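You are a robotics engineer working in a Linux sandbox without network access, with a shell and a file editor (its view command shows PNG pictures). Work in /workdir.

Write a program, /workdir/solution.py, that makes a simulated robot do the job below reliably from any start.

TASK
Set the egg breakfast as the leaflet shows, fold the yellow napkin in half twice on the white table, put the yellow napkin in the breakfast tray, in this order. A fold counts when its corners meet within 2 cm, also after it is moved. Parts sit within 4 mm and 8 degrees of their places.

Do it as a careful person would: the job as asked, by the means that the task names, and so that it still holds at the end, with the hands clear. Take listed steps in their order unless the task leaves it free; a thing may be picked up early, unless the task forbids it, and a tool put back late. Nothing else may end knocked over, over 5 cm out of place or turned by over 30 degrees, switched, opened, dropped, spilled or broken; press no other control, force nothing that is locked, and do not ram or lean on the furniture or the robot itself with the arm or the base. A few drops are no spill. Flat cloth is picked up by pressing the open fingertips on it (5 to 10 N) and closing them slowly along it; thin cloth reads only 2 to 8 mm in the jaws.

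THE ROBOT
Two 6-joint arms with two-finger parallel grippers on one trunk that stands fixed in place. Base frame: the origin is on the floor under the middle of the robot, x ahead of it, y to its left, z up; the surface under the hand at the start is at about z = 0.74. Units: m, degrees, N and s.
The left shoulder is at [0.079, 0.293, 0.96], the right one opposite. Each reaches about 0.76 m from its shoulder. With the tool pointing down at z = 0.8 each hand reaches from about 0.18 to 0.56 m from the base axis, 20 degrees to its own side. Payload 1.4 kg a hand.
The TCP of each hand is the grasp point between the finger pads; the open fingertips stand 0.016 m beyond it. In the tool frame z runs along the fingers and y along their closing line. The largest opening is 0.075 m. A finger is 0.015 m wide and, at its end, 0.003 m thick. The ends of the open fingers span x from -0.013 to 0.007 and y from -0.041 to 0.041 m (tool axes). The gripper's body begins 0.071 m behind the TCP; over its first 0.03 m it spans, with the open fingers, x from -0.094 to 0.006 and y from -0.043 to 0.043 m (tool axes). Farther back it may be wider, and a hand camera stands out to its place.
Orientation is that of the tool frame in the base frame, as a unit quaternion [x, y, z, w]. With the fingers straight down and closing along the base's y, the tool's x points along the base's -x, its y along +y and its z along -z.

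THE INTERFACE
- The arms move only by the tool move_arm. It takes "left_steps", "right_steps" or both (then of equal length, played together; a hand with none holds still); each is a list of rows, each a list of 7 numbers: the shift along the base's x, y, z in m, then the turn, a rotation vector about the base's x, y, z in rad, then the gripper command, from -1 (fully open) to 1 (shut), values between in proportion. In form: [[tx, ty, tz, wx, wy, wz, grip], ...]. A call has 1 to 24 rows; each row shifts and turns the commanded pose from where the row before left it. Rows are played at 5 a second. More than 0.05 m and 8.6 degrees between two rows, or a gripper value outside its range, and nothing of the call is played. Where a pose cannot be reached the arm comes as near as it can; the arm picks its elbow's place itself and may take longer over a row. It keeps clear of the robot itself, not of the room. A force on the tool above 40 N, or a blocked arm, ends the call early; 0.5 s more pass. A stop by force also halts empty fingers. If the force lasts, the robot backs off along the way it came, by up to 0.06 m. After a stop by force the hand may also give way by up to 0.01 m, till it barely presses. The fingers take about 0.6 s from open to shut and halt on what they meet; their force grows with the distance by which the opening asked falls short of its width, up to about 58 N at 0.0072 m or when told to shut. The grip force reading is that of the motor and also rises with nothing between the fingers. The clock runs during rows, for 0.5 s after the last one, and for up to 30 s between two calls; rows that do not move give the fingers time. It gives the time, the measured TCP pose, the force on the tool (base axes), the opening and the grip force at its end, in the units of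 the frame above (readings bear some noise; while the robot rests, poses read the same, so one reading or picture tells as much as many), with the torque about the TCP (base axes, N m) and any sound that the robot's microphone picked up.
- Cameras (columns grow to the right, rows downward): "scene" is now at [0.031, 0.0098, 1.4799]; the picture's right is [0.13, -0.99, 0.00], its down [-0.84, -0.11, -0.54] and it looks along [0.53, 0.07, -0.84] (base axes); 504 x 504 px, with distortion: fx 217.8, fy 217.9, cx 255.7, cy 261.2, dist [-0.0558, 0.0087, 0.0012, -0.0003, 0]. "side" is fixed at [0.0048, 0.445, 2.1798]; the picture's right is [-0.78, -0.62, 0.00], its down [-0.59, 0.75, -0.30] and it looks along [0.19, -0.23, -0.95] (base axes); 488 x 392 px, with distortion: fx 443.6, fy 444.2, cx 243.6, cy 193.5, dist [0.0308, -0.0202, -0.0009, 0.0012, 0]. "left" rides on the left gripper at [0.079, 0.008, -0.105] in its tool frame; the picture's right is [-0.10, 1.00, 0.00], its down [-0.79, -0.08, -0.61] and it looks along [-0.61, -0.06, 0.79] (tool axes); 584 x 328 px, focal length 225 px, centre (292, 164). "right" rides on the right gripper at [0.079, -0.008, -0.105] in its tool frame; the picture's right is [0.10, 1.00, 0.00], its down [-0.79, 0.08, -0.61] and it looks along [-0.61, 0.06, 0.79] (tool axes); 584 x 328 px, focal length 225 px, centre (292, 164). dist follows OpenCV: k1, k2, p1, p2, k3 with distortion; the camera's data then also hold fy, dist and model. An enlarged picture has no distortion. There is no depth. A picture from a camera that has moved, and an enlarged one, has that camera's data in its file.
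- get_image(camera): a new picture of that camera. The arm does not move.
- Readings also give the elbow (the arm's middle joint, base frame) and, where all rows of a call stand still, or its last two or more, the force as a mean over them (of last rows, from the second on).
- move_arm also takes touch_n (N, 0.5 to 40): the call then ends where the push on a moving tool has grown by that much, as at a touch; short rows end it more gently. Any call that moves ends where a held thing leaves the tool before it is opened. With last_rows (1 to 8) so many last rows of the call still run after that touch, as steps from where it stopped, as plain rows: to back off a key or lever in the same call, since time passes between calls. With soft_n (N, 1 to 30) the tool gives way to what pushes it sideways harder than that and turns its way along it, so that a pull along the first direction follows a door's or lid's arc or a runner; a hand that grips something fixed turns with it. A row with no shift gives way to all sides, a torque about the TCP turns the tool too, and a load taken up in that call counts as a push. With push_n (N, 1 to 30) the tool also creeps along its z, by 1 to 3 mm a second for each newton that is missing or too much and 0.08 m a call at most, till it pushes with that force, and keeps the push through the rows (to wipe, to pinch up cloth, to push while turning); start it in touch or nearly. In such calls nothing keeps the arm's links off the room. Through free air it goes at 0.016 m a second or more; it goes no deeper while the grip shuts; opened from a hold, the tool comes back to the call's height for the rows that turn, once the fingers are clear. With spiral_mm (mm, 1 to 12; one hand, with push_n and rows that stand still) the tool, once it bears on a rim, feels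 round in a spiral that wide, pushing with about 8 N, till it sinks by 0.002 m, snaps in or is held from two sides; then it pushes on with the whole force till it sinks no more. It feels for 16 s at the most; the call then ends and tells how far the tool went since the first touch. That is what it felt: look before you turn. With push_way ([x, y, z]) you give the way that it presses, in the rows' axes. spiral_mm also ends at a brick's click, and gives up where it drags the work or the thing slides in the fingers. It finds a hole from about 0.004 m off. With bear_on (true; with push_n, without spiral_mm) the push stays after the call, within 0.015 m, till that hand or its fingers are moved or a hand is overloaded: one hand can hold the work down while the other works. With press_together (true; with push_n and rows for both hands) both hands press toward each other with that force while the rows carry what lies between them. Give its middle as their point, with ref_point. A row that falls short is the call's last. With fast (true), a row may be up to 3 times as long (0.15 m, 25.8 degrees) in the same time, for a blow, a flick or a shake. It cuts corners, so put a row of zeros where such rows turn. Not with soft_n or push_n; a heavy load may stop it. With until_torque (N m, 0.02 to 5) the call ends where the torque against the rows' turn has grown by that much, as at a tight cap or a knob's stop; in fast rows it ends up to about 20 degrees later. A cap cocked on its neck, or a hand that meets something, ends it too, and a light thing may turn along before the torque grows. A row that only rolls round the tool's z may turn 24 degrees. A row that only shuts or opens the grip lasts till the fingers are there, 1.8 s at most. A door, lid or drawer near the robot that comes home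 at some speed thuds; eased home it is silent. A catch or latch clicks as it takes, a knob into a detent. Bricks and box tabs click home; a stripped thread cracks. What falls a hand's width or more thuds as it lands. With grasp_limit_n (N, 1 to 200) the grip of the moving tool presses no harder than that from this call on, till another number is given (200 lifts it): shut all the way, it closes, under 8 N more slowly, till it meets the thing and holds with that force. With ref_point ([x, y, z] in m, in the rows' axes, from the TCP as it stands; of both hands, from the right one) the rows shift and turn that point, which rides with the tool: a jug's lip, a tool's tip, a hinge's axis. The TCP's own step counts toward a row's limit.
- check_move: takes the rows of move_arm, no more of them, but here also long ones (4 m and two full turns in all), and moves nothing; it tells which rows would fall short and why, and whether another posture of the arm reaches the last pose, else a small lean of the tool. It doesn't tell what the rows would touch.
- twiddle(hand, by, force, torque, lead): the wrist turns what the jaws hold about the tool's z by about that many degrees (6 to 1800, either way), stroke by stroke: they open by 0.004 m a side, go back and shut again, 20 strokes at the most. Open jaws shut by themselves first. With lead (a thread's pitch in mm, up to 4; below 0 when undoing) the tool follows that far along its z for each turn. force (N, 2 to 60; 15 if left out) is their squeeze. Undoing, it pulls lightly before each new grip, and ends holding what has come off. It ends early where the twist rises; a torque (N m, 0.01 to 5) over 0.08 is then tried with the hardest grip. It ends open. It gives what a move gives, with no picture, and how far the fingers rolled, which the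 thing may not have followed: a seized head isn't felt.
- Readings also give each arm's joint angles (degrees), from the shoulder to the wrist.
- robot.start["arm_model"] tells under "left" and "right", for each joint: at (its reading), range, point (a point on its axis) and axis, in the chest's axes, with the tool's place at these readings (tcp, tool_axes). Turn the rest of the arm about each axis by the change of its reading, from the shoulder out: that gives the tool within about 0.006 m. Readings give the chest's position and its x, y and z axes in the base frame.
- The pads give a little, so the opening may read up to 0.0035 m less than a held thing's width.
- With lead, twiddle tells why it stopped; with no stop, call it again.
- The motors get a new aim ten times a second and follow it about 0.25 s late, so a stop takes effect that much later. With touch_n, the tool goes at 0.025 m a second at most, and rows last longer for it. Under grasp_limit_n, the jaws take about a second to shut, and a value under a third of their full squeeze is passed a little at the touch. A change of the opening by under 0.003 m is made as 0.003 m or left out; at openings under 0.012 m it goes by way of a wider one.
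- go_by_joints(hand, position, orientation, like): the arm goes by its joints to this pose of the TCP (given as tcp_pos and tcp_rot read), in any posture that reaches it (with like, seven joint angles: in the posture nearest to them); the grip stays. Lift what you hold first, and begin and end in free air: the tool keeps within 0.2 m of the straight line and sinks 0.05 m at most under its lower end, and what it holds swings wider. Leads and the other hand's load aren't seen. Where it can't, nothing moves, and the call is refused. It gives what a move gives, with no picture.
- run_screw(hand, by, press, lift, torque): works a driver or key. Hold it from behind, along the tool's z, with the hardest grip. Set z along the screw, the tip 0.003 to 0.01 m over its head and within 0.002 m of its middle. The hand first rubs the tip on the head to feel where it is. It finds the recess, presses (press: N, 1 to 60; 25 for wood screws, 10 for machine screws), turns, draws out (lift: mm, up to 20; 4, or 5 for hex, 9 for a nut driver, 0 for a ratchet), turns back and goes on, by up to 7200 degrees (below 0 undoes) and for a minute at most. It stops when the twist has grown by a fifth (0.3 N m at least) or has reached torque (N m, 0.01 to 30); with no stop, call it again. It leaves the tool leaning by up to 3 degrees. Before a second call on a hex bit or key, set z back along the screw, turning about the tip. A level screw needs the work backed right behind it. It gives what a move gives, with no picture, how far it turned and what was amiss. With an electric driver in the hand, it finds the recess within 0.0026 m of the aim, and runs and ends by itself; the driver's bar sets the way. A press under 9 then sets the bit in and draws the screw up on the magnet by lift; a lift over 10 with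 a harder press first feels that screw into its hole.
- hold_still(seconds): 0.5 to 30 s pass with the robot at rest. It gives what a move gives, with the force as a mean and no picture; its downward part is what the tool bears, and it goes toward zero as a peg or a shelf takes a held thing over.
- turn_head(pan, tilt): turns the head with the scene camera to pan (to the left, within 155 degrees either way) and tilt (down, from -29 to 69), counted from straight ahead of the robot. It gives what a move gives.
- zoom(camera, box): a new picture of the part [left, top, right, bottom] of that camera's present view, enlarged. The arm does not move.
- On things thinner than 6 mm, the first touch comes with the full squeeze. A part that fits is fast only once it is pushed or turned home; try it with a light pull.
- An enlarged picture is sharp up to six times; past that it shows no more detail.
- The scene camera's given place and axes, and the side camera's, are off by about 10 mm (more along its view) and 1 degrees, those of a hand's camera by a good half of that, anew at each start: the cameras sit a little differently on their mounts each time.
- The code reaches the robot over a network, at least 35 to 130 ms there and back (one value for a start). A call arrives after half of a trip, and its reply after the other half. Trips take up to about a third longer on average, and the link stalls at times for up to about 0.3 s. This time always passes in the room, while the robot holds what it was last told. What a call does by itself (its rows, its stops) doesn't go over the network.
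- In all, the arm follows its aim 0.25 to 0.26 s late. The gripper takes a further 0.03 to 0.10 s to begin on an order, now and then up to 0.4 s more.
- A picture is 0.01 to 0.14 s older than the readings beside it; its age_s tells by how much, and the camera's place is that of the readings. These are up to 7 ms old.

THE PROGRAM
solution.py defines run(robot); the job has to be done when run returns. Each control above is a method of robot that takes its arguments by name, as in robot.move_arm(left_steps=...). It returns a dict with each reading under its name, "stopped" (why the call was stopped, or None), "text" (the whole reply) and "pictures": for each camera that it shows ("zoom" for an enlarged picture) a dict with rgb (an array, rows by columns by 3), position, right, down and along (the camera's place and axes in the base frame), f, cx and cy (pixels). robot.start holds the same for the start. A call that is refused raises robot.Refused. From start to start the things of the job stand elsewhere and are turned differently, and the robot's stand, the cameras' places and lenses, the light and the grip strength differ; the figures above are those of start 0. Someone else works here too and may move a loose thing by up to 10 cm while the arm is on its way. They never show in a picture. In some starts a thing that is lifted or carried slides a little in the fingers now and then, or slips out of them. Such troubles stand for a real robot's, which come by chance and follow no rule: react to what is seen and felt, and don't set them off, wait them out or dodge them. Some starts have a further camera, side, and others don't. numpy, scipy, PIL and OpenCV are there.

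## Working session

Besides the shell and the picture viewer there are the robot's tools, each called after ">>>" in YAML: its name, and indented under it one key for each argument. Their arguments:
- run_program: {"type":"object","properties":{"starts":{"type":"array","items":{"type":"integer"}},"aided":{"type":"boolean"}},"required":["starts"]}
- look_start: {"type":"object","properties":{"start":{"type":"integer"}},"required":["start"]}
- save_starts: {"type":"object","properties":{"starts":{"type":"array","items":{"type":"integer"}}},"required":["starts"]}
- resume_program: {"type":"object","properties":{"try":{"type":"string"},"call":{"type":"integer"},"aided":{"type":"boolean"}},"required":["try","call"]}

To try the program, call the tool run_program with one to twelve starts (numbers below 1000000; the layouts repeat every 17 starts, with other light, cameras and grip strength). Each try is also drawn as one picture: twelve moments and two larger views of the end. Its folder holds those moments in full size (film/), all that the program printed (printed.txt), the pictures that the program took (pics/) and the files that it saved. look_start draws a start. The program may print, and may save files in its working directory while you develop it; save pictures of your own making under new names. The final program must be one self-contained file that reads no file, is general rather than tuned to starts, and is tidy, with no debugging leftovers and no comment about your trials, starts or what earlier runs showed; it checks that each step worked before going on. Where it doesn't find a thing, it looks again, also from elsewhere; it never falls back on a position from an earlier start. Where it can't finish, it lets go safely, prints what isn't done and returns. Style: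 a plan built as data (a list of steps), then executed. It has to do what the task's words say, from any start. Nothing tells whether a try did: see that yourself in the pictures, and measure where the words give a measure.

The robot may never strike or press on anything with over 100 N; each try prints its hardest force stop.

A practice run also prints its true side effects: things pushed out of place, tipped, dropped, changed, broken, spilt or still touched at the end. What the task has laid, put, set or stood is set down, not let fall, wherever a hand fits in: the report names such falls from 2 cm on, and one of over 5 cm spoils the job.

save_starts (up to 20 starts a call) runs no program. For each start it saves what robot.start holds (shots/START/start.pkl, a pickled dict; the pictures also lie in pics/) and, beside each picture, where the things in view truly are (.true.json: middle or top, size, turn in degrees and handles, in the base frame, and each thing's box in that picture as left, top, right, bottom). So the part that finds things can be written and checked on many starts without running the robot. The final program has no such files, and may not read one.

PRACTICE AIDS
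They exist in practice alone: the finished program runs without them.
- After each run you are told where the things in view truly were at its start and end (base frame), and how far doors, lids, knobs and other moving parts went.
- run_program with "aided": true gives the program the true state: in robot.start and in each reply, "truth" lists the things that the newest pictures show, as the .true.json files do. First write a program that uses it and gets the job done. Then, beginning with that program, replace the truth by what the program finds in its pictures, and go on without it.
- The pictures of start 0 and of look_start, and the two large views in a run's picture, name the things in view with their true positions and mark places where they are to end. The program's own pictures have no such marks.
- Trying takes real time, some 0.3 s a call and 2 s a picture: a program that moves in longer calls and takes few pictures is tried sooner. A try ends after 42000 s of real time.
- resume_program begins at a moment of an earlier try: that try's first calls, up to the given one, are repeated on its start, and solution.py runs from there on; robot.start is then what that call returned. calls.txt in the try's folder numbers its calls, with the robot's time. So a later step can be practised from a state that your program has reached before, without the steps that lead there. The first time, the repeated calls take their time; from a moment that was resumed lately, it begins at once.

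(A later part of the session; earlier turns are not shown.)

```bash
cd /workdir && cat src/p8*.py
```

```text
# ---------------------------------------------------------------- setting the parts

class Part(Thing):
    """A thing to be set, with the grip force that it bears and what is known of its pose."""

    def __init__(self, name, shape, squeeze):
        super().__init__(shape, None)
        self.name, self.squeeze = name, squeeze
        self.doubt, self.score, self.seat, self.mistakes = None, 1.0, None, []


class Seat:
    """A place in the tray's frame.

    A part enters it from `rim` above, and `hidden` of its height is then covered.  The part's foot has to be
    wedged into a seat that is `snug`.
    """

    def __init__(self, T, rim, hidden=-1.0, snug=False):
        self.pose, self.rim, self.hidden, self.snug = T, rim, hidden, snug


def hover(T):
    """The pose from which the hand looks at a thing, and goes straight to its grip at T."""
    return shifted(T, 25 * MM * Z - 35 * MM * T[:3, 2])


def tilts_by(angles, ways=6):
    """Rotation vectors that tip a thing by some angles to all sides, and the one that doesn't."""
    return np.array([0 * X] + [angle * DEG * level(2 * np.pi * k / ways) for angle in angles for k in range(ways)])


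class Setter:
    """Finds the parts, and sets them in the tray with the right hand."""

    def __init__(self, cell, parts):
        self.cell, self.body, self.belief, self.arm = cell, cell.body, cell.belief, cell.body.right
        self.parts, self.views = parts, []
        cell.things += parts

    # ---- seeing from afar

    def veil(self, picture, behind=None):
        """Rules out what the parts cover: all of them, or those that are nearer than one and not under it."""
        for part in self.parts:
            if part.pose is not None and part is not behind:
                if behind is None or (norm(part.middle - picture.eye) < norm(behind.middle - picture.eye) and
                                      norm(part.middle[:2] - behind.middle[:2]) > 0.015):
                    picture.block(part.surface, 1.5 * MM * picture.scale(part.middle))

    def survey(self):
        """Brings the tray's and the loose parts' poses up to date from the scene camera."""
        cell, belief = self.cell, self.belief
        self.withdraw()
        cell.park(*self.body.arms)
        tray = cell.tray_picture(belief.tray)
        self.veil(tray)
        belief.loosen_tray()
        if not belief.see_tray(None, [tray], 8 * MM):
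            cell.find_tray()
            tray = cell.tray_picture(belief.tray)
        x, y = belief.tray[:2, 3]
        tray.blocked[:] = 0
        self.views = [tray, belief.look(None, box(x - 0.19, x + 0.2, y - 0.53, y - 0.11, TABLE, TABLE + 0.05))]
        for part in self.parts:
            part.pose = belief.tray @ part.seat.pose if part.seat else None
        self.search(self.views)

    def view_of(self, part):
        """The scene picture that has a part nearest its middle."""
        return min(self.views, key=lambda p: np.abs(p.project(part.middle) / p.size - 0.5).max())

    def search(self, pictures):
        """Looks all over the pictures for the parts that are lost, and takes the clearest finds first."""
        lost = [part for part in self.parts if part.pose is None]
        nearest = self.belief.tray[0, 3] - TRAY.HALF[1] - 0.03
        finds = [(fit, shape) for shape in {part.shape for part in lost} for picture in pictures
                 for fit in scan(picture, picture.white() if picture is pictures[-1] else self.cell.white, shape, nearest)]
        for fit, shape in sorted(finds, key=lambda find: -find[0].score):
            part = next((part for part in lost if part.shape is shape and part.pose is None), None)
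            if part and fit.score > 0.35:
                middle = apply(fit.pose, shape.middle)
                taken = [other.middle for other in self.parts if other.pose is not None] + part.mistakes
                if all(norm(middle - place) > 0.03 for place in taken):
                    part.pose, part.doubt, part.score = fit.pose, None, fit.score

    # ---- seeing from the hand

    def close_up(self, points, margin):
        """An enlarged picture from the hand that holds the points with a margin."""
        return self.belief.look(self.arm, lattice(points[::5], box(*[-margin, margin] * 3)))

    def inspect(self, part):
        """Finds a part that was seen from afar again, in the stance that both cameras bear out."""
        picture, scene, shape, middle = self.close_up(part.surface, 15 * MM), self.view_of(part), part.shape, part.middle
        self.veil(picture, part)
        guesses = [held_at(middle, T[:3, :3], shape.middle) for T in shape.stances()]
        if not isinstance(shape, Egg):
            guesses = [max(guesses, key=lambda T: -norm(shape.miss(part.pose, T)[1]))]
        afar = [Fit(shape, [scene], T, resting_doubt(shape, T, 5 * MM), 4 * MM, middle) for T in guesses]
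        afar = sorted(afar, key=lambda fit: -fit.support)[:4]
        wide = spread(np.array([7, 7, 4]) * MM, 0.5 * DEG)
        near = [seek(picture, shape, fit.pose, fit.covariance + wide, middle, 18 * MM) for fit in afar]
        _, fit = max(zip(afar, near), key=lambda fits: sum(fit.support - fit.strain / 300 for fit in fits))
        if fit.support < 0.4 or fit.count < 25:
            part.mistakes.append(middle)
            raise Trouble(f'the {part.name} is not where it was seen')
        part.pose, part.doubt = fit.pose, fit.covariance

    def follow(self, part, reach):
        """Fits a resting part anew, after the hand has moved."""
        shape = Sunk(part.shape, part.seat.hidden) if part.seat else part.shape
        picture = self.close_up(part.surface, reach + 6 * MM)
        self.veil(picture, part)
        across = unit(np.cross(part.middle - picture.eye, Z))
        fit = seek(picture, shape, part.pose, part.doubt + spread(reach / 2, 0.4 * DEG), part.middle, reach,
                   (across, unit(np.cross(across, part.middle - picture.eye))))
        if fit.support < 0.3:
            raise Trouble(f'the {part.name} is not where it should be')
        part.pose, part.doubt = fit.pose, fit.covariance

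    def on_tray(self, picture):
        """Corrects a picture's pose by the tray in it, and returns that correction."""
        before, blocked = picture.pose, picture.blocked.copy()
        self.veil(picture)
        if not self.belief.see_tray(self.arm, [picture], 6 * MM):
            raise Trouble('the tray is not where it was')
        picture.blocked = blocked
        return picture.pose @ inv(before)

    def seat_view(self, part, seat):
        """A close-up of a part together with its seat's surroundings."""
        floor = box(-0.022, 0.022, -0.022, 0.022) + (self.belief.tray @ seat.pose)[:3, 3] * [1, 1, 0]
        picture = self.close_up(np.vstack([part.surface, floor.repeat(5, 0)]), 12 * MM)
        self.veil(picture, part)
        return picture

    def sight(self, part, seat, hidden=-1.0):
        """Sees how the part lies in the fingers, and where that puts it over the tray."""
        arm, shape = self.arm, Sunk(part.shape, hidden)
        part.pose = arm.pose @ arm.load.pose
        picture, tool = self.seat_view(part, seat), arm.pose
        T, pad, axis = tool @ arm.load.pose, apply(tool, 9 * MM * Z), tool[:3, 1]
        across = unit(np.cross(axis, pad - picture.eye))
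        frame = np.c_[across, axis, np.cross(across, axis)]
        fits = []
        for reach, turn in ((6 * MM, 5 * DEG), (16 * MM, 14 * DEG)):
            doubt = spread([reach / 2, 0.6 * MM, reach / 3], [1 * DEG, turn / 2, 1 * DEG], frame)
            fits.append(seek(picture, shape, T, doubt, pad, reach, frame.T[::2], np.arange(-2, 3)[:, None] * turn * axis))
            if fits[0].support > 0.8 * part.score:
                break
        fit = fits[-1] if fits[-1].support > fits[0].support + 0.1 else fits[0]
        if fit.support < 0.25:
            raise Trouble(f'the {part.name} does not show in the fingers')
        arm.load.pose, part.pose, part.score = inv(tool) @ fit.pose, fit.pose, fit.support
        part.pose = self.on_tray(picture) @ fit.pose

    def check(self, part, seat):
        """Sees how a part that was let go has come to rest in its seat."""
        part.pose, shape = self.belief.tray @ seat.pose, part.shape
        picture = self.seat_view(part, seat)
        self.on_tray(picture)
        T, pivot, turns = self.belief.tray @ seat.pose, shape.middle, tilts_by([])
        doubt = spread(np.array([3, 3, 2]) * MM, np.array([6, 6, 12]) * DEG)
        if isinstance(shape, Egg) and seat.rim:
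            doubt, pivot, turns = spread(0.6 * MM, 10 * DEG), shape.BALL, tilts_by([10, 22])
        elif seat.snug:
            doubt, turns = spread(2 * MM, 5 * DEG), tilts_by([11])
        fit = seek(picture, Sunk(shape, seat.hidden), T, doubt, apply(T, pivot), 3 * np.sqrt(doubt[0, 0]), turns=turns)
        if fit.support < 0.35:
            raise Trouble(f'the {part.name} has not stayed where it was put')
        part.pose, part.doubt, part.seat = fit.pose, fit.covariance, seat

    def sits(self, part, seat):
        if part.seat is not seat:
            return False
        goal = self.belief.tray @ seat.pose
        return norm(part.middle - apply(goal, part.shape.middle)) < 3 * MM and norm(part.shape.miss(part.pose, goal)[1]) < 5.5 * DEG

    # ---- planning

    def opening(self, part):
        return part.shape.width + 14 * MM

    def leaning(self, part, place, angle, back, height):
        """The motion that tips a part at a place towards the robot, sets it back from there and raises it."""
        way = unit((self.arm.base - place) * [1, 1, 0])
        return nudge(np.r_[height * Z - back * way, angle * np.cross(Z, way)], place + part.shape.r[0] * way)

    def rating(self, part, U, place, seat, bound=np.inf):
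        """The cost of the tool's pose U for picking a part at a place, or for putting it in a seat there."""
        arm = self.arm
        poses = [U, hover(U)] + ([self.leaning(part, place, 8 * DEG, 6 * MM, 3 * MM) @ U] if seat and seat.snug else [])
        margin, q = min(map(arm.margin, poses + [shifted(U, 0.03 * Z)])), arm.inverse(U)
        cost = (max(0, 12 * DEG - margin) / (4 * DEG)) ** 2 + (max(0, 22 * MM - arm.slack(U)) / (5 * MM)) ** 2
        cost += (q[4] / (40 * DEG)) ** 2 + (q[5] / (70 * DEG)) ** 2
        if margin < 1.5 * DEG or cost > bound:
            return np.inf
        without = [part] + [other for other in self.parts if other.seat and norm(other.middle[:2] - place[:2]) < 0.015]
        room = min([self.cell.clearance(arm, P, self.opening(part), without, loaded=False)
                    for P in poses + [blend(U, poses[1], 0.3)]] + [arm.guard(P) - 5 * MM for P in poses])
        return cost + (max(0, 9 * MM - room) / (2.5 * MM)) ** 2 if room > -1 * MM else np.inf

    def reach(self, part, hold, seat=None, T=None):
        """The cost and the best pose of the tool that has this hold on a part: in a seat, or at T."""
        best = np.inf, None
        for turned, cost in part.shape.turns(self.belief.tray @ seat.pose if seat else T, bool(seat)):
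            cost += self.rating(part, turned @ hold, turned[:3, 3], seat, best[0] - cost)
            if cost < best[0]:
                best = cost, turned @ hold
        return best

    def ways(self, part, seat=None, T=None):
        """For each hold, what reach gives, with the hold's own cost shared between picking and placing."""
        found = [self.reach(part, hold, seat, T) + (cost,) for hold, cost in part.shape.holds()]
        return [(cost + own / 2, U) for cost, U, own in found]

    def stops(self, part):
        """Places in the tray's bed where a part can be laid for a while."""
        stances = part.shape.stances()
        for spot in lattice([-0.05 * X, 0.05 * X], np.array([-0.05, 0.05])[:, None] * Y) + TRAY.BED:
            for stance in stances[:len(stances) % 12] + stances[len(stances) % 12::len(stances) // 12]:
                yield Seat(shifted(stance, spot), 0)

    def plan(self, part, seat):
        """The tool's poses for picking and placing a part, and the seat.

        A part that can't be brought to its seat in one grip is first laid in the tray's bed, the right way round.
        """
        def cheapest(picks, places):
            return min(((a[0] + b[0], a[1], b[1]) for a, b in zip(picks, places)), key=lambda way: way[0])

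        picks, places = self.ways(part, T=part.pose), self.ways(part, seat)
        best = cheapest(picks, places) + (seat,)
        for stop in self.stops(part) if best[0] > 30 else ():
            later = min(cost if U is None else cost + self.reach(part, hold, T=self.belief.tray @ stop.pose)[0]
                        for (hold, _), (cost, U) in zip(part.shape.holds(), places))
            if later + 10 < best[0]:
                cost, pick, place = cheapest(picks, self.ways(part, stop))
                best = min(best, (cost + later + 10, pick, place, stop), key=lambda way: way[0])
        if best[0] == np.inf:
            raise Trouble(f'there is no way to grip the {part.name}')
        return best[1:]

    # ---- doing

    def pick(self, part, seat):
        """Takes a part, and returns the seat and the tool's pose for placing it."""
        arm, body, opening = self.arm, self.body, self.opening(part)
        grip, place, stop = self.plan(part, seat)
        for k in range(3):
            above = hover(grip)
            if k and norm(arm.target[:3, 3] - above[:3, 3]) < 0.02 and norm(rotvec(above @ inv(arm.target))) < 25 * DEG:
                break
            self.withdraw()
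            self.cell.travel({arm: self.raised(above, 0.03)}, {arm: opening})
            body.move({arm: arm.line(above, 0.09)}, rest=1)
            if part.doubt is None:
                self.inspect(part)
            else:
                self.follow(part, 8 * MM)
            grip, place, stop = self.plan(part, seat)
        spot = apply(inv(grip) @ part.pose, part.shape.waist)
        body.move({arm: arm.line(hover(grip), 0.08) + arm.line(blend(grip, hover(grip), 0.15), 0.07, hover(grip))}, rest=1)
        for k in range(4):
            self.follow(part, 5 * MM)
            grip = held_at(apply(part.pose, part.shape.waist), self.square(part, grip), spot)
            if k == 3 or norm(grip[:3, 3] - arm.pose[:3, 3]) < (1.5 + 0.5 * k) * MM:
                break
            body.adjust(arm, grip)
        held, part.seat, part.score = inv(arm.pose) @ part.pose, None, 0.7
        body.grip(arm, 0, 2, grasp_limit_n=part.squeeze)
        if not -5 * MM < arm.gap - part.shape.width < 3 * MM:
            raise Trouble(f'the {part.name} is not in the fingers')
        arm.load = Thing(part.shape, shifted(held, -apply(held, part.shape.waist)[1] * Y))
        return stop, place

    def square(self, part, T):
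        """The tool's rotation, corrected so that the closing line lies across the part's axis."""
        axis = part.pose[:3, 0 if part.shape is SPOON else 2]
        return rot(between(T[:3, 1], unit(T[:3, 1] - (T[:3, 1] @ axis) * axis))) @ T[:3, :3]

    def raised(self, T, by):
        """A pose that much higher, drawn back as far as it takes to stay in reach."""
        back = unit((self.arm.base - T[:3, 3]) * [1, 1, 0])
        options = [shifted(T, by * Z + step * back) for step in np.arange(0, 0.05, 0.01)]
        return next((U for U in options if self.arm.margin(U) > 2 * DEG), T)

    def withdraw(self):
        """Lifts the hand clear of the things if it is down among them."""
        arm = self.arm
        if arm.target[2, 3] < SAFE - 0.03:
            self.body.move({arm: arm.line(self.raised(arm.target, SAFE - 0.02 - arm.target[2, 3]), 0.1)})

    def carry(self, part, T):
        """Carries the part to the tool pose T, no higher than it takes to pass all else."""
        arm, routes = self.arm, []
        for height in (0.04, 0.06, 0.085, 0.11):
            lifts = [max(TABLE + height - apply(U, arm.load.surface)[:, 2].min(), least)
                     for U, least in ((arm.target, 0.025), (T, 0))]
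            start, end = self.raised(arm.target, lifts[0]), self.raised(T, lifts[1])
            swing = arm.sweep(end, 0.14, start=start)
            room = min(min(self.cell.clearance(arm, U, part.shape.width, [part]), arm.guard(U)) for U in swing)
            routes.append((min(room, 12 * MM), arm.line(start, 0.07) + swing + arm.line(T, 0.08, end)))
            if room > 12 * MM:
                break
        self.body.move({arm: max(routes, key=lambda route: route[0])[1]}, rest=1)

    def seated(self, part, seat):
        """The tool's pose that takes the part from where it was just seen into its seat."""
        shift, turn = part.shape.miss(part.pose, self.belief.tray @ seat.pose)
        return nudge(np.r_[shift, turn], apply(part.pose, part.shape.waist * (part.shape is SPOON))) @ self.arm.pose

    def hold_over(self, part, seat, offset, within):
        """Brings the part to rest at an offset from its seat, a motion, while the hand's camera watches both."""
        for k in range(6):
            T = offset @ self.seated(part, seat)
            miss = motion(T @ inv(self.arm.pose), part.pose[:3, 3])
            if k and norm(miss[:3] * [1, 1, 0.5]) < within + 0.2 * k * MM and norm(miss[3:]) < 2.5 * DEG:
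                break
            self.body.adjust(self.arm, T)
            self.sight(part, seat)

    def wedge(self, part, seat):
        """Dips the leaning part's foot into the ring, draws it against the near wall and rights it there."""
        arm, place = self.arm, (self.belief.tray @ seat.pose)[:3, 3]
        self.hold_over(part, seat, self.leaning(part, place, 8 * DEG, 6 * MM, seat.rim + 5 * MM), 2 * MM)
        home, pull = self.seated(part, seat), 2.2 * unit((arm.base - place) * [1, 1, 0])
        stages = [(4, 8, 6, 2.5, 0 * pull), (3, 8, 0, 2.5, 0 * pull), (2, 8, 0, 2.5, pull), (6, 0, 0, 0, pull), (2, 0, 0, 0, pull - Z)]
        path, pushes, arm.goal = [arm.pose], [0 * pull], arm.q
        for rows, angle, back, height, push in stages:
            T, shares = self.leaning(part, place, angle * DEG, back * MM, height * MM) @ home, np.arange(1, rows + 1) / rows
            path, pushes = path + [blend(path[-1], T, s) for s in shares], pushes + [pushes[-1] + s * (push - pushes[-1]) for s in shares]
        self.body.move({arm: path[1:]}, pushes=pushes[1:], free=False)

    def lower(self, part, seat):
        """Lowers the part straight into a seat that has room for it."""
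        self.hold_over(part, seat, pose((seat.rim + 4 * MM) * Z), (0.7 if seat.rim else 3) * MM)
        self.body.adjust(self.arm, self.seated(part, seat), speed=0.02, free=False)

    def place(self, part, seat, T):
        """Puts the part in its seat, lets go and looks at the result."""
        arm = self.arm
        self.carry(part, shifted(T, (seat.rim + 20 * MM) * Z))
        self.sight(part, seat)
        if self.rating(part, self.seated(part, seat), (self.belief.tray @ seat.pose)[:3, 3], seat) == np.inf:
            _, T = self.reach(part, inv(arm.load.pose), seat)
            if T is None:
                raise Trouble(f'the {part.name} lies badly in the fingers')
            self.carry(part, shifted(T, (seat.rim + 20 * MM) * Z))
            self.sight(part, seat)
        for _ in range(4):
            (self.wedge if seat.snug else self.lower)(part, seat)
            self.sight(part, seat, seat.hidden)
            if arm.pose[2, 3] - self.seated(part, seat)[2, 3] < 2.8 * MM:
                self.let_go()
                return self.check(part, seat)
            self.body.adjust(arm, shifted(arm.pose, (seat.rim + 4 * MM) * Z), free=False)
            self.sight(part, seat)
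        raise Trouble(f'the {part.name} does not go into its place')

    def let_go(self):
        """Eases off the arm, opens the fingers and draws back."""
        arm = self.arm
        arm.goal, arm.way = arm.q, np.zeros(6)
        self.body.move({arm: [arm.pose] * 4}, {arm: np.linspace(arm.gap, arm.gap + 11 * MM, 5)[[0, 1, 2, 4]]}, free=False)
        arm.load, arm.goal = None, arm.q
        up = shifted(arm.pose, 0.012 * Z)
        self.body.move({arm: arm.line(up, 0.04) + arm.line(hover(arm.pose), 0.07, up)}, rest=1, free=False)

    def give_up(self, part):
        """Frees the hand after a trouble: what it still holds is laid in the tray's bed."""
        arm = self.arm
        if arm.load and arm.gap > part.shape.width - 8 * MM:
            options = [self.reach(part, inv(arm.load.pose), stop) for stop in self.stops(part)]
            _, T = min(options, key=lambda option: option[0])
            if T is None:
                bed = apply(self.belief.tray, TRAY.BED) - arm.pose[:3, 3] * [1, 1, 0]
                T = shifted(arm.pose, bed - apply(arm.pose, arm.load.surface)[:, 2].min() * Z)
            self.carry(part, shifted(T, 10 * MM * Z))
            self.body.adjust(arm, T, speed=0.02, free=False)
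        if arm.opening == 0:
            self.let_go()
        part.pose = part.seat = None

    def set(self, part, seat):
        """Brings a part into its seat, whatever way it lies."""
        for _ in range(7):
            try:
                if part.pose is None:
                    self.survey()
                if part.pose is not None:
                    self.place(part, *self.pick(part, seat))
            except Trouble:
                self.give_up(part)
            if self.sits(part, seat):
                return
        raise Trouble(f'the {part.name} is not in its place')
```

```bash
cd /workdir && cat src/x_parts.py src/e22.py src/dev.py tmp/fakep.py tmp/pl.py
```

```text
def ring(k,z=6,rim=6,hidden=7,snug=True): return Seat(pose([TRAY.RINGS[k][0],TRAY.RING_Y,z*MM]),rim*MM,hidden*MM,snug)
def job(egg=11):
    return [(Part('egg cup',CUP,30),ring(0)),(Part('egg cup',CUP,30),ring(3)),(Part('salt shaker',SALT,30),ring(1)),(Part('pepper shaker',PEPPER,30),ring(2)),
      (Part('brown boiled egg',BROWN_EGG,egg),ring(0,32,4,19,False)),(Part('white boiled egg',WHITE_EGG,egg),ring(3,32,4,19,False)),(Part('wooden egg spoon',SPOON,25),Seat(pose([.0005,.0788,.016]),5*MM))]
def nearest_truth(robot,part):
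    return min(robot.truth[part.name],key=lambda t:norm(np.array(t['centre'])-part.middle))
def tilt_of(T): return np.arccos(np.clip(T[2,2],-1,1))/DEG
def versus(robot,c,part):
    """estimate and truth in the tray frame"""
    if part.pose is None: return 'none'
    t=nearest_truth(robot,part); tr=apply(inv(true_pose(robot.truth['breakfast tray'][0])),t['centre']); es=apply(inv(c.belief.tray),part.middle)
    return f"err{mm(es-tr).tolist()} tilt {tilt_of(part.pose):.0f}/{t['tilt']}"
def in_seat(robot,part,seat):
    goal=apply(true_pose(robot.truth['breakfast tray'][0])@seat.pose,part.shape.middle); t=min(robot.truth[part.name],key=lambda t:norm(np.array(t['centre'])-goal))
    return mm((np.array(t['centre'])-goal)@true_pose(robot.truth['breakfast tray'][0])[:3,:3]).tolist(),t['tilt'],round(wrap((t['yaw']-robot.truth['breakfast tray'][0]['yaw'])*DEG)/DEG)
def spy(robot,c,S):
    robot.data=[]; look=c.belief.look; R=c.body.right; S.fits=[]; S.label=''
    def keep(*k):
        p=look(*k); robot.data.append(dict(call=len(robot.log)-1,label=S.label,camera=p.pose,tool=R.pose,gap=R.gap,tray=c.belief.tray,parts=[(q.name,q.pose,q.seat is not None) for q in S.parts],truth=dict(robot.truth),hand=bool(k) and k[0] is not None,load0=R.load and R.load.pose,
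          arms={a.side:(a.pose,a.gap) for a in c.body.arms},side=k[0].side if k and k[0] is not None else 'scene')); return p
    c.belief.look=keep; g=globals(); seek0=g['seek']
    def seek1(*a,**k): f=seek0(*a,**k); S.fits.append(f); return f
    g['seek']=seek1; see=c.belief.see_tray
    def see1(*a): S.trayfit=see(*a); return S.trayfit
    c.belief.see_tray=see1
    def wrap_(name):
        f=getattr(S,name)
        def h(part,*a,**k):
            S.fits=[]; S.trayfit=None; S.label=name+' '+part.name; n=len(robot.data)
            try: return f(part,*a,**k)
            finally:
                if len(robot.data)>n: robot.data[-1].update(result=part.pose,load=R.load and R.load.pose,part=part.name,fit=S.fits[-1].pose if S.fits else None)
                more=''
                if name=='sight' and part.pose is not None and R.load:
                    sh,tu=part.shape.miss(part.pose,c.belief.tray@a[0].pose); more=f'off{mm(-sh).tolist()} {norm(tu)/DEG:.1f}d held{mm(apply(R.load.pose,part.shape.waist)).tolist()} F{R.force.tolist()} true{in_seat(robot,part,a[0])[0]}'
                if name=='follow' and part.pose is not None: more=f'tool{mm(apply(inv(R.pose),apply(part.pose,part.shape.waist))).tolist()}'
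                robot.say(' ',name,[round(x.support,2) for x in S.fits],'T%.2f'%S.trayfit.support if S.trayfit else '',versus(robot,c,part),more)
        setattr(S,name,h)
    for n in ('inspect','follow','sight','check'): wrap_(n)
    def note(name):
        f=getattr(S,name)
        def h(part,*a,**k):
            try: r=f(part,*a,**k)
            except Trouble as e:
                if name in ('pick','place','give_up'): robot.say('TROUBLE',name,e)
                raise
            if name=='pick': robot.say('picked gap',mm(R.gap),'tilt',round(tilt_of(R.pose@pose(rotation=rot(np.pi*X)))),'q',(R.q/DEG).round().astype(int).tolist(),'place q',(R.joints(r[1])/DEG).round().astype(int).tolist(),'via' if r[0] is not a[0] else '')
            else: robot.say(' done',name)
            return r
        setattr(S,name,h)
    for n in ('pick','place','wedge','lower','give_up'): note(n)
def true_part(t,shape): return held_at(np.array(t['centre']),rot(t['yaw']*DEG*Z)@rot(t['tilt']*DEG*Y),shape.middle)
def helped_survey(robot,c,S):
    survey0=S.survey
    def survey():
        S.label='survey'; survey0(); bad=[]
        for p in S.parts:
            e=None if p.pose is None else norm(np.array(nearest_truth(robot,p)['centre'])-p.middle)
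            if not p.seat and (e is None or e>.02):
                t=max(robot.truth[p.name],key=lambda t:min([norm(np.array(t['centre'])-q.middle) for q in S.parts if q is not p and q.pose is not None and q.shape is p.shape]+[1])); bad.append((p.name,e and round(e*1e3)))
                p.pose=true_part(t,p.shape); p.doubt=None
        robot.say('survey',[(round(p.score,2),int(1e3*norm(np.array(nearest_truth(robot,p)['centre'])-p.middle)),int(tilt_of(p.pose)),'S'*bool(p.seat)) for p in S.parts],'WRONG' if bad else '',bad or '')
    S.survey=survey
VIEWS=[(0,10,0,.42),(35,10,-15,.38),(-30,25,10,.34)]
@recorded
def run(robot):
    c=Cell(robot); L,R=c.body.arms; J=job(11 if layout(robot)%2 else 16); S=Setter(c,[p for p,s in J]); spy(robot,c,S); helped_survey(robot,c,S); b=c.belief
    c.park(L,R); c.find_tray(); T=true_pose(robot.truth['breakfast tray'][0]); robot.say('tray',mm(motion(b.tray@inv(T),T[:3,3])))
    x,y=b.tray[:2,3]; b.look(None,box(x+.2,x+.3,y-.27,y+.27,TABLE,TABLE+.26))
    S.survey()
    robot.say('calib',c.calibrate(R,VIEWS),'tray',mm(motion(b.tray@inv(T),T[:3,3])))
    S.survey()
    for part,seat in J:
        for attempt in range(3):
            if time.time()-robot.t0>33*60: return
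            robot.say('==',part.name)
            try:
                if part.pose is None: S.survey()
                S.place(part,*S.pick(part,seat))
            except Trouble as e:
                try: S.give_up(part)
                except Trouble: S.let_go(); part.pose=part.seat=None
            robot.say('RESULT',part.name,S.sits(part,seat),*in_seat(robot,part,seat),'tray',robot.truth['breakfast tray'][0]['centre'][:2])
            if S.sits(part,seat) or (part.seat is seat and attempt>0): break
    S.survey()

# ---- development only
import pickle, time, traceback, base64, zlib
np.set_printoptions(precision=2,suppress=True,linewidth=220,legacy='1.25')
def strip(r):
    return {a:(b if a!='pictures' else {c:{x:y for x,y in d.items() if x!='rgb'} for c,d in b.items()}) for a,b in r.items() if a!='text'}
class Recorder:
    def __init__(s,robot):
        s.robot=robot; s.start=robot.start; s.Refused=robot.Refused; s.log=[('start',{},strip(robot.start))]; s.truth={}; s.lines=[]; s.t=0; s.t0=time.time(); s.note(robot.start)
    def note(s,r):
        s.t=r.get('t',s.t)
        if 'truth' in r:
            s.seen=r['truth']
            for n in {t['name'] for t in r['truth']}: s.truth[n]=[t for t in r['truth'] if t['name']==n]
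    def __getattr__(s,name):
        def call(**k):
            r=getattr(s.robot,name)(**k); s.log.append((name,k,dict(strip(r),text=r.get('text','')[:3000]))); s.note(r)
            odd=[l for l in r.get('text','').split('\n') if l.strip() and not l.startswith(('t:','left_','right_','chest','head','truth','picture','zoom','scene','stops so far')) and 'joints allow' not in l]
            if odd and name not in ('zoom','get_image'): s.say('!!',name,' | '.join(odd)[:160])
            return r
        return call
    def say(s,*a): s.lines.append(f'[{len(s.log)-1} t={s.t:.0f} r={time.time()-s.t0:.0f}] '+' '.join(map(str,a)))
def recorded(fn):
    def run(robot):
        rec=Recorder(robot)
        try: fn(rec)
        except Exception: print(traceback.format_exc()[-1500:])
        finally: pickle.dump(rec.log,open('log.pkl','wb')); pickle.dump(rec.__dict__.get('data'),open('data.pkl','wb')); open('log.txt','w').write('\n'.join(rec.lines)+'\n')
    return run
def mm(v): return np.round(np.asarray(v)*1000,1)
def true_pose(t): return pose([t['centre'][0],t['centre'][1],TABLE],rot(t['yaw']*DEG*Z))
SIG={0: [0.46, -0.02], 1: [0.444, -0.028], 2: [0.522, -0.155], 3: [0.502, -0.083], 4: [0.393, -0.063], 5: [0.479, -0.115], 6: [0.467, -0.162], 7: [0.455, -0.119], 8: [0.491, -0.028], 9: [0.526, -0.123], 10: [0.525, -0.217], 11: [0.406, -0.057], 12: [0.461, -0.113], 13: [0.41, -0.108], 14: [0.477, -0.071], 15: [0.404, -0.137], 16: [0.495, -0.242]}
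def layout(robot):
    c=np.array(robot.truth['breakfast tray'][0]['centre'][:2]); return min(SIG,key=lambda i:norm(c-SIG[i]))
# dry run of the parts code: ideal kinematics, blank pictures, fits return their prior
import sys,os
exec(open('src/off.py').read()); exec(open('src/dev.py').read()); exec(open('src/x_parts.py').read()); exec(open(sys.argv[1]).read())
class Fake:
    class Refused(Exception): pass
    def __init__(s,i):
        s.start=pickle.load(open(f'shots/{i}/start.pkl','rb')); tr=json.load(open(f'shots/{i}/pics/000_scene.true.json')); s.start['truth']=tr if isinstance(tr,list) else tr['things']
        s.T={a:pose(s.start[a+'_tcp_pos'],Rotation.from_quat(s.start[a+'_tcp_rot']).as_matrix()) for a in ('left','right')}; s.t=0; s.gap={'left':.075,'right':.075}
        s.mount={a:inv(s.T[a])@Picture.placed(s.start['pictures'][a]) for a in s.T}
    def move_arm(s,left_steps=(),right_steps=(),**k):
        r=dict(stopped=None,text='')
        for a,rows in (('left',left_steps),('right',right_steps)):
            assert len(rows)<=24
            for w in rows:
                assert norm(w[:3])<=.05 and norm(w[3:6])<=8.6*DEG
                s.T[a]=nudge(np.array(w[:6]),s.T[a][:3,3])@s.T[a]; g=(1-w[6])/2*.075; s.gap[a]=max(g,WIDTH[0])
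            r.update({a+'_tcp_pos':s.T[a][:3,3],a+'_tcp_rot':Rotation.from_matrix(s.T[a][:3,:3]).as_quat(),a+'_finger_gap':s.gap[a],a+'_wrist_force':[0,0,0],a+'_gripper_force':0})
        s.t+=.2*max(len(left_steps),len(right_steps))+.5; r['t']=s.t
        return r
    def get_image(s,camera):
        d=dict(s.start['pictures'][camera])
        if camera in s.T: C=s.T[camera]@s.mount[camera]; d.update(position=C[:3,3],right=C[:3,0],down=C[:3,1],along=C[:3,2])
        return dict(pictures={camera:d})
    def zoom(s,camera,box):
        d=s.get_image(camera)['pictures'][camera]; k=d['rgb'].shape[1]/(box[2]-box[0]); d.update(f=d['f']*k,cx=(d['cx']-box[0])*k,cy=(d['cy']-box[1])*k); return dict(pictures={'zoom':d})
WIDTH=[0]
Fit0=Fit
class Fit(Fit0):
    def __init__(s,shape,pictures,T,cov,within,pivot=None,x=np.zeros(6)):
        Fit0.__init__(s,shape,pictures,T,cov,within,pivot,x); s.x=np.zeros(6); s.pose=T; s.support=.8*(T[2,2]>.9 or shape is TRAY or isinstance(shape,(Fingers,Sunk)) or 1>0)+.1*T[2,2]; s.count=100; s.strain=0; s.covariance=np.linalg.inv(np.linalg.inv(cov)+np.linalg.inv(spread(.001,.01)))
def find_tray(s):
    s.belief.put_tray(true_pose(s.body.robot.truth['breakfast tray'][0])); s.backdrop.pose=pose(s.belief.tray[:3,3]+.177*X); s.white=np.zeros(3)
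Cell.find_tray=find_tray
Setter.search=lambda s,p:None
op=Setter.opening
def opening(s,part): WIDTH[0]=part.shape.width-.001; return op(s,part)
Setter.opening=opening
Arm.give=lambda s,q,p:np.zeros(6)
Arm.learn=lambda s,b:None
Arm.FRICTION=Arm.FRICTION*1e-3; Arm.BACKLASH=Arm.BACKLASH*0
for i in map(int,sys.argv[2:]):
    f=Fake(i); os.chdir('tmp'); run(f); os.chdir('..'); print(i,open('tmp/log.txt').read()[-int(os.environ.get('N',300)):])
# plan check for all layouts
exec(open('tmp/d8.py').read()); exec(open('src/dev.py').read()); exec(open('src/x_parts.py').read())
for i in map(int,sys.argv[1:]):
    class R_: start=pickle.load(open(f'shots/{i}/start.pkl','rb'))
    c=Cell(R_); J=job(); S=Setter(c,[p for p,s in J]); tr=truth(i); c.belief.put_tray(true_pose([x for x in tr if x['name']=='breakfast tray'][0])); c.backdrop.pose=pose(c.belief.tray[:3,3]+.177*X); used=[]
    for p in S.parts:
        t=[x for x in tr if x['name']==p.name and x not in used][0]; used.append(t); p.pose=true_part(t,p.shape)
    out=[]; t0=time.time(); a=S.arm
    for p,s in J:
        for k in range(2):
            try: g,U,s2=S.plan(p,s)
            except Trouble as e: out.append('NONE'); break
            hold=inv(p.pose)@g; tau=np.arccos(-hold[2,2])/DEG
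            out.append(f"{'via' if s2 is not s else ''}t{tau:.0f} m{a.margin(g)/DEG:.0f},{a.margin(U)/DEG:.0f} c{c.clearance(a,g,S.opening(p),[p])*1e3:.0f},{c.clearance(a,U,S.opening(p),[p])*1e3:.0f}"+(f" roll{np.arcsin(U[2,1])/DEG:.0f}" if p.shape is SPOON else ''))
            p.pose=c.belief.tray@s2.pose; p.seat=s2
            if s2 is s: break
    print(i,round(time.time()-t0),' | '.join(out),flush=True)
```

```bash
cd /workdir && cat tmp/lp.sh; cat tmp/pv.py | head -60; cat tmp/d8.py; for d in runs/025_*; do echo $d $(grep -c . $d/log.txt); grep -E "RESULT|TROUBLE" $d/log.txt | cut -c1-130 | sed 's/^\[[0-9]* //; s/ r=[0-9]*\]//; s/ tray \[.*//' | head -24; done
```

```text
#!/bin/bash
# lp.sh RUN start from to
awk -v a=$3 -v b=$4 '{n=substr($1,2)+0} n>=a&&n<=b' runs/$1_start$2/log.txt | sed 's/^\[\([0-9]*\) t=\([0-9]*\) r=[0-9]*\]/\1 \2/; s/, /,/g; s/  */ /g' | grep -v "^[0-9]* [0-9]* survey" | cut -c1-${W:-190}
# view in-hand pictures of a parts run: pv.py RUNDIR cols scale call...
import sys; sys.path.insert(0,'/workdir/src')
from off import *
SH={'egg cup':CUP,'salt shaker':SALT,'pepper shaker':PEPPER,'brown boiled egg':BROWN_EGG,'white boiled egg':WHITE_EGG,'wooden egg spoon':SPOON}
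class Run:
    def __init__(s,d):
        s.R=Replay(d); s.data=pickle.load(open(d+'/data.pkl','rb')); s.by={e['call']:e for e in s.data}
    def pic(s,e):
        p=Picture(next(iter(s.R.reply(e['call'])['pictures'].values()))); p.pose=e['camera']; return p
if __name__=='__main__':
    r=Run(sys.argv[1]); ims=[]
    for c in map(int,sys.argv[4:]):
        e=r.by[min(r.by,key=lambda k:abs(k-c))]; p=r.pic(e); im=p.rgb.copy()
        if e.get('result') is not None: im=dots(p,SH[e['part']],e['result'],1,(255,0,0),im)
        cv2.putText(im,f"{e['call']} {e['label'][:12]}",(3,14),0,.5,(0,255,0),1); ims.append(im)
    grid(ims,int(sys.argv[2]),scale=float(sys.argv[3]))
exec(open('src/off.py').read())
def truth(i):
    tr=json.load(open(f'shots/{i}/pics/000_scene.true.json')); return tr if isinstance(tr,list) else tr['things']
def true_pose(t): return pose([t['centre'][0],t['centre'][1],TABLE],rot(t['yaw']*DEG*Z))
SH={'egg cup':CUP,'brown boiled egg':BROWN_EGG,'white boiled egg':WHITE_EGG,'salt shaker':SALT,'pepper shaker':PEPPER,'wooden egg spoon':SPOON}
def scene(i):
    d=f'runs/008_start{i}/pics/'; w,t,p=[load(d+f'00{k}_zoom.png') for k in (4,5,6)]; T=true_pose([x for x in truth(i) if x['name']=='breakfast tray'][0])
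    f=Fit(TRAY,[t],T,spread(.015,.02),30*MM); C=T@inv(f.pose)
    for q in (w,t,p): q.pose=C@q.pose
    return w,t,p
runs/025_start68 160
t=97 RESULT egg cup True [1.5, 0.3, 0.2] 0 -99
t=133 RESULT egg cup True [-0.6, -0.6, 0.2] 0 21
t=164 RESULT salt shaker True [-0.5, -0.2, 0.7] 0 30
t=244 RESULT pepper shaker False [1.0, -0.4, 4.7] 23 49
t=274 RESULT pepper shaker False [-15.3, 8.7, -4.3] 74 33
t=282 TROUBLE pick the brown boiled egg is not where it was seen
t=282 RESULT brown boiled egg False [428.3, -33.1, -33.1] 0 -66
t=314 TROUBLE pick the brown boiled egg is not where it should be
t=314 RESULT brown boiled egg False [428.3, -33.1, -33.1] 0 -66
t=347 TROUBLE pick the brown boiled egg is not where it should be
t=347 RESULT brown boiled egg False [428.3, -33.1, -33.1] 0 -66
t=373 RESULT white boiled egg True [-0.7, 0.3, -0.0] 3 16
t=393 TROUBLE place the tray is not where it was
t=405 RESULT wooden egg spoon False [-0.4, -137.2, -8.5] 0 -1
t=450 RESULT wooden egg spoon True [0.9, -0.0, 1.5] 0 1
runs/025_start69 110
t=90 RESULT egg cup True [0.1, -0.6, 0.2] 0 37
t=123 RESULT egg cup True [-1.3, -0.1, 0.2] 0 27
t=152 RESULT salt shaker True [0.3, -0.6, 0.7] 0 36
t=191 RESULT pepper shaker True [0.4, 0.1, 0.7] 0 51
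t=222 RESULT brown boiled egg True [-0.0, 0.4, -0.0] 7 50
t=252 RESULT white boiled egg True [-0.4, 1.0, -0.0] 1 174
t=272 TROUBLE place the tray is not where it was
t=283 RESULT wooden egg spoon False [-51.6, -182.7, -9.5] 0 -30
t=290 TROUBLE pick there is no way to grip the wooden egg spoon
t=290 RESULT wooden egg spoon False [-51.6, -182.7, -9.5] 0 -30
t=290 TROUBLE pick there is no way to grip the wooden egg spoon
t=290 RESULT wooden egg spoon False [-51.6, -182.7, -9.5] 0 -30
runs/025_start70 180
t=97 RESULT egg cup True [0.6, -0.6, 0.2] 0 -61
t=132 RESULT egg cup True [-0.1, -0.0, 0.2] 0 -125
t=167 RESULT salt shaker True [0.2, 0.5, 0.7] 0 28
t=240 TROUBLE place the pepper shaker does not go into its place
t=252 RESULT pepper shaker False [-73.9, -146.2, 0.7] 0 25
t=331 RESULT pepper shaker True [1.4, -1.3, 0.7] 0 -1
t=367 RESULT brown boiled egg True [0.8, 1.3, -1.0] 4 29
t=397 RESULT white boiled egg True [0.9, -0.2, -0.0] 1 15
t=451 TROUBLE place the wooden egg spoon has not stayed where it was put
t=451 RESULT wooden egg spoon False [3.3, 1.3, 2.5] 90 -1
runs/025_start72 145
t=85 TROUBLE place the tray is not where it was
t=97 RESULT egg cup False [48.3, -144.1, 0.2] 0 114
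t=130 TROUBLE pick the egg cup is not where it should be
t=130 RESULT egg cup False [48.3, -144.1, 0.2] 0 114
t=159 TROUBLE pick the egg cup is not where it was seen
t=159 RESULT egg cup False [48.3, -144.1, 0.2] 0 114
t=170 TROUBLE pick the egg cup is not where it was seen
t=170 RESULT egg cup False [124.9, -126.5, -1.8] 84 88
t=248 TROUBLE place the egg cup has not stayed where it was put
t=248 RESULT egg cup False [-0.6, 0.2, 4.2] 14 105
t=278 TROUBLE pick the egg cup is not where it was seen
t=278 RESULT egg cup False [-0.6, 0.2, 4.2] 14 105
t=317 TROUBLE place the salt shaker has not stayed where it was put
t=317 RESULT salt shaker False [1.7, -11.6, -5.3] 79 5
t=327 TROUBLE pick there is no way to grip the salt shaker
t=327 RESULT salt shaker False [1.7, -11.6, -5.3] 79 5
t=327 TROUBLE pick there is no way to grip the salt shaker
t=327 RESULT salt shaker False [1.7, -11.6, -5.3] 79 5
t=409 RESULT pepper shaker True [-0.7, 0.2, 0.7] 0 51
t=416 TROUBLE pick the brown boiled egg is not where it was seen
t=416 RESULT brown boiled egg False [460.9, -67.6, -33.1] 0 -158
t=442 TROUBLE pick there is no way to grip the brown boiled egg
t=442 RESULT brown boiled egg False [460.9, -67.6, -33.1] 0 -158
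t=471 TROUBLE pick there is no way to grip the brown boiled egg
runs/025_start76 168
t=79 TROUBLE place the tray is not where it was
t=92 RESULT egg cup False [33.6, -244.6, 0.2] 0 63
t=133 TROUBLE place the tray is not where it was
t=149 RESULT egg cup False [28.1, -238.0, 0.2] 0 60
t=191 TROUBLE place the tray is not where it was
t=203 RESULT egg cup False [32.2, -138.4, 0.2] 0 48
t=239 RESULT egg cup True [-0.1, -0.6, 0.2] 0 29
t=251 TROUBLE pick the salt shaker is not where it should be
t=251 RESULT salt shaker False [215.3, -45.4, -1.3] 0 13
t=315 RESULT salt shaker True [0.6, 0.7, 0.7] 0 32
t=349 RESULT pepper shaker True [0.8, -0.5, 0.7] 0 76
t=382 TROUBLE place the brown boiled egg does not show in the fingers
t=391 RESULT brown boiled egg False [130.2, -235.8, -34.1] 90 174
t=447 RESULT brown boiled egg False [132.1, -233.7, -34.1] 102 143
t=477 RESULT brown boiled egg False [134.3, -236.5, -34.1] 102 142
t=532 TROUBLE place the tray is not where it was
t=545 RESULT white boiled egg False [-60.0, -218.3, -32.1] 76 41
runs/025_start77 182
t=94 RESULT egg cup True [-0.7, -1.7, 0.2] 0 38
t=126 RESULT egg cup True [0.4, 0.2, 0.2] 0 -61
t=177 TROUBLE place the salt shaker does not go into its place
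t=188 RESULT salt shaker False [-28.1, -130.7, 0.7] 0 26
t=266 TROUBLE place the salt shaker does not go into its place
t=279 RESULT salt shaker False [-26.6, -232.7, 0.7] 0 30
t=360 TROUBLE place the salt shaker does not go into its place
t=373 RESULT salt shaker False [73.4, -230.2, 0.7] 0 19
t=419 RESULT pepper shaker True [-1.0, -0.3, 0.7] 0 66
t=426 TROUBLE pick the brown boiled egg is not where it was seen
t=426 RESULT brown boiled egg False [437.1, -165.4, -33.1] 0 29
t=503 TROUBLE place the brown boiled egg does not go into its place
t=510 TROUBLE give_up a move was stopped: stopped in row 14 (right hand): the held thing left the tool; the commanded
t=514 RESULT brown boiled egg False [148.2, -269.6, -34.1] 102 7
runs/025_start78 182
t=96 RESULT egg cup True [-1.1, -0.1, 0.2] 0 -101
t=127 RESULT egg cup True [-0.9, 0.7, 0.2] 0 19
t=162 RESULT salt shaker True [0.0, -1.0, 0.7] 0 53
t=226 TROUBLE place the pepper shaker does not go into its place
t=238 RESULT pepper shaker False [-73.2, -150.2, 0.7] 0 42
t=286 RESULT pepper shaker True [-0.9, -1.3, 0.7] 0 73
t=334 TROUBLE place the brown boiled egg does not go into its place
t=343 RESULT brown boiled egg False [32.5, -220.6, -34.1] 91 -155
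t=394 RESULT brown boiled egg False [128.8, -243.6, -34.1] 102 -117
t=424 RESULT brown boiled egg False [134.7, -242.3, -34.1] 95 -119
t=459 RESULT white boiled egg False [-0.8, -1.3, -0.0] 12 111
t=474 TROUBLE place a move was stopped: stopped in row 8 (right hand): the held thing left the tool; the commanded po
t=478 RESULT white boiled egg False [-0.8, -2.3, -0.0] 10 111
runs/025_start79 150
t=81 TROUBLE place a move was stopped: stopped in row 7 (right hand): the held thing left the tool; the commanded pose 
t=85 RESULT egg cup False [295.9, -141.5, -1.8] 0 -98
t=127 TROUBLE place the tray is not where it was
t=141 RESULT egg cup False [53.1, -241.3, 0.2] 0 -39
t=183 TROUBLE place the tray is not where it was
t=195 RESULT egg cup False [36.8, -143.0, 0.2] 0 52
t=209 TROUBLE pick the egg cup is not where it should be
t=209 RESULT egg cup False [-131.2, -143.0, 0.2] 0 52
t=240 TROUBLE pick the egg cup is not where it was seen
t=240 RESULT egg cup False [-131.2, -143.0, 0.2] 0 52
t=327 RESULT egg cup True [1.3, -1.3, 0.2] 0 36
t=393 TROUBLE place the salt shaker has not stayed where it was put
t=393 RESULT salt shaker False [-6.6, 1.8, -5.3] 93 41
t=402 TROUBLE pick there is no way to grip the salt shaker
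t=402 RESULT salt shaker False [-6.6, 1.8, -5.3] 93 41
t=402 TROUBLE pick there is no way to grip the salt shaker
t=402 RESULT salt shaker False [-6.6, 1.8, -5.3] 93 41
t=502 TROUBLE place the pepper shaker has not stayed where it was put
t=502 RESULT pepper shaker False [-26.3, 22.2, 6.7] 27 54
runs/025_start81 169
t=118 TROUBLE place the egg cup does not go into its place
t=129 RESULT egg cup False [-124.0, -73.5, -1.8] 0 153
t=204 TROUBLE place the egg cup does not go into its place
t=216 RESULT egg cup False [34.7, -141.1, 0.2] 0 -1
t=294 TROUBLE place the egg cup does not go into its place
t=306 RESULT egg cup False [34.7, -142.1, 0.2] 0 -1
t=366 TROUBLE place the egg cup does not go into its place
t=378 RESULT egg cup False [-26.3, -143.8, 0.2] 0 28
t=436 RESULT egg cup True [0.2, 1.0, 0.2] 0 114
t=491 TROUBLE place the salt shaker does not go into its place
t=502 RESULT salt shaker False [-20.6, -144.3, 0.7] 0 -162
runs/025_start82 168
t=94 RESULT egg cup True [1.6, 0.2, 0.2] 0 -40
t=152 TROUBLE place the egg cup does not go into its place
t=163 RESULT egg cup False [-167.4, 0.2, 0.2] 0 -39
t=214 RESULT egg cup True [-0.3, 0.4, 0.2] 0 91
t=269 TROUBLE place the salt shaker does not go into its place
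t=281 RESULT salt shaker False [81.7, -142.7, 0.7] 0 -148
t=340 RESULT salt shaker True [-0.3, 1.2, 0.7] 0 -134
t=372 RESULT pepper shaker True [-1.3, 1.4, 0.7] 0 -127
t=379 TROUBLE pick there is no way to grip the brown boiled egg
t=379 RESULT brown boiled egg False [-146.3, -51.7, -36.1] 100 -39
t=404 TROUBLE pick there is no way to grip the brown boiled egg
t=404 RESULT brown boiled egg False [-146.3, -51.7, -36.1] 100 -39
t=432 TROUBLE pick there is no way to grip the brown boiled egg
t=432 RESULT brown boiled egg False [-146.3, -51.7, -36.1] 100 -39
t=472 RESULT white boiled egg True [-0.3, 0.4, -0.0] 4 -52
t=512 RESULT wooden egg spoon True [-3.8, -0.6, 0.5] 0 1
runs/025_start83 175
t=94 RESULT egg cup True [-0.1, -0.0, 0.2] 0 73
t=127 RESULT egg cup True [0.1, -0.2, 0.2] 0 26
t=185 TROUBLE place the salt shaker does not go into its place
t=196 RESULT salt shaker False [-24.9, -136.5, 0.7] 0 39
t=272 TROUBLE place the salt shaker does not go into its place
t=284 RESULT salt shaker False [-25.9, -231.7, 0.7] 0 53
t=370 TROUBLE place the salt shaker does not go into its place
t=380 RESULT salt shaker False [-22.0, -136.2, 0.7] 0 28
t=421 RESULT pepper shaker True [-1.2, -0.7, 0.7] 0 58
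t=430 TROUBLE pick the brown boiled egg is not where it was seen
t=430 RESULT brown boiled egg False [392.1, -39.1, -33.1] 0 13
t=515 TROUBLE place the tray is not where it was
t=515 RESULT brown boiled egg False [133.1, -205.5, -34.1] 102 -8
runs/025_start84 177
t=92 RESULT egg cup True [0.3, -0.6, 0.2] 0 -90
t=130 RESULT egg cup True [0.4, -0.8, 0.2] 0 -145
t=162 RESULT salt shaker True [0.3, -0.6, 0.7] 0 50
t=195 RESULT pepper shaker False [0.1, -1.2, 0.7] 0 72
t=239 RESULT pepper shaker False [0.0, -0.2, 0.7] 0 66
t=269 TROUBLE place the tray is not where it was
t=281 RESULT brown boiled egg False [34.8, -227.5, -27.1] 1 38
t=317 TROUBLE place a move was stopped: stopped in row 13 (right hand): the held thing left the tool; the commanded p
t=321 RESULT brown boiled egg False [-9.1, -114.6, -31.1] 57 46
t=325 TROUBLE pick there is no way to grip the brown boiled egg
t=325 RESULT brown boiled egg False [-9.1, -114.6, -31.1] 57 46
t=367 RESULT white boiled egg True [-0.9, -0.3, -1.0] 2 14
t=422 TROUBLE place the wooden egg spoon does not go into its place
t=435 RESULT wooden egg spoon False [49.3, -93.2, -9.5] 0 90
t=440 TROUBLE pick there is no way to grip the wooden egg spoon
t=440 RESULT wooden egg spoon False [49.3, -93.2, -9.5] 0 90
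t=440 TROUBLE pick there is no way to grip the wooden egg spoon
t=440 RESULT wooden egg spoon False [49.3, -93.2, -9.5] 0 90
```

```bash
cd /workdir && cat tmp/cal4.py; cat tmp/tb2.py; cat tmp/sv.py
```

```text
src=open('tmp/cal3.py').read(); exec(src[:src.index("np.set_printoptions(precision=1)")])
np.set_printoptions(precision=1)
sd=np.r_[np.radians([1,1.2,1.2,3,2,3]),np.radians([.5,.6,.7,1e-5,1e-5]),[1e-7]*3,[12*MM]*3,[.4*DEG]*3,MM,MM,2*MM,[.3*DEG]*3,.5*DEG]
X_=[]
for s in S:
    x,chi=fit(s,sd); X_.append(x); print(s,'med %.1f'%np.median(chi),chi[:3].round(),'off',x[:6]/DEG,'sag',x[6:9]/DEG,'base',x[14:17]/MM,x[17:20]/DEG,'mt',x[20:23]/MM)
pickle.dump(X_,open('tmp/calx.pkl','wb'))
def err(x,T):
    q=arm.inverse(T); x=x.copy(); x[20:]=0; return (camera(x,q,np.eye(4))[:3,3]-T[:3,3])/MM
for px,py,pz,tilt in ((.26,-.46,1.0,0),(.35,-.3,.95,0),(.35,-.3,.8,0),(.35,-.1,.8,0),(.45,-.3,.8,0),(.5,-.1,.8,20),(.6,-.1,.8,40),(.35,-.5,.8,0),(.3,0,.8,0)):
    T=pose([px,py,pz],pointing(heading([px-.06,py+.3]),tilt*DEG)); E=np.array([err(x,T) for x in X_]); print((px,py,pz,tilt),'mean',E.mean(0),'sd',E.std(0))
import sys; sys.path.insert(0,'tmp'); sys.path.insert(0,'src')
from pv import *
O=pickle.load(open('tmp/tb.pkl','rb'))
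for name,sh in SH.items():
    E=[]
    for o in O:
        if o['part']!=name or o['n']!=1: continue
        p=mkpic(o); m=apply(o['T'],sh.middle); f=Fit(sh,[p],o['T'],spread(4*MM,.3*DEG),3*MM,m); ray=unit(m-p.eye); ac=unit(np.cross(ray,Z)); d=f.x[:3]/MM
        E.append([d@ac,d@np.cross(ac,ray),d@ray,f.support*10,np.arccos(o['T'][2,2])/DEG-o['t']['tilt']])
    E=np.array(E); print(name,len(E),'median',np.median(E,0),'mad',1.5*np.median(np.abs(E-np.median(E,0)),0)); print('   along',np.sort(E[:,2]).round(0))
import sys; sys.path.insert(0,'/workdir/tmp'); sys.path.insert(0,'/workdir/src')
from pv import *
def cases(s):
    r=Run(f'runs/025_start{s}'); es=[e for e in r.data if e['label']=='survey' and not e['hand']]; white=r.pic(r.data[0]).white()
    pairs=[(a,b) for a,b in zip(es,es[1:]) if b['call']==a['call']+1 and r.pic(a).f>r.pic(b).f*.8 and r.pic(b).project(b['tray'][:3,3])[0]<100]
    for a,b in [pairs[0]]+pairs[2:][-2:]:
        p,q=r.pic(a),r.pic(b); p.pose=q.pose; yield s,a['call'],[p,q],white,b
if __name__=='__main__':
  for s in map(int,sys.argv[1:]):
    for s,call,pics,white,e in cases(s):
        out=[]; t0=time.time()
        for name,sh in SH.items():
            ts=[np.array(t['centre']) for t in e['truth'][name]]; F=[f for p in pics for f in scan(p,p.white() if p is pics[-1] else white,sh,e['tray'][0,3]-.2)]
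            d=[[norm(apply(f.pose,sh.middle)-t) for t in ts] for f in F]
            good=[max([f.score for f,x in zip(F,d) if x[k]<.025]+[0]) for k in range(len(ts))]; bad=max([(f.score,tuple(apply(f.pose,sh.middle))) for f,x in zip(F,d) if min(x)>=.025]+[(0,(0,0,0))])
            what=min(((norm(np.array(t['centre'])-bad[1]),n) for n in SH for t in e['truth'][n]))
            out.append(f"{name.split()[0][:3]} {'/'.join('%.0f'%(100*g) for g in good)}:{100*bad[0]:.0f}{what[1][:3] if what[0]<.03 else ''}{'!' if min(good)<max(bad[0],.35) else ''}")
        print(s,call,'  '.join(out),'%.0fs'%(time.time()-t0),flush=True)
```

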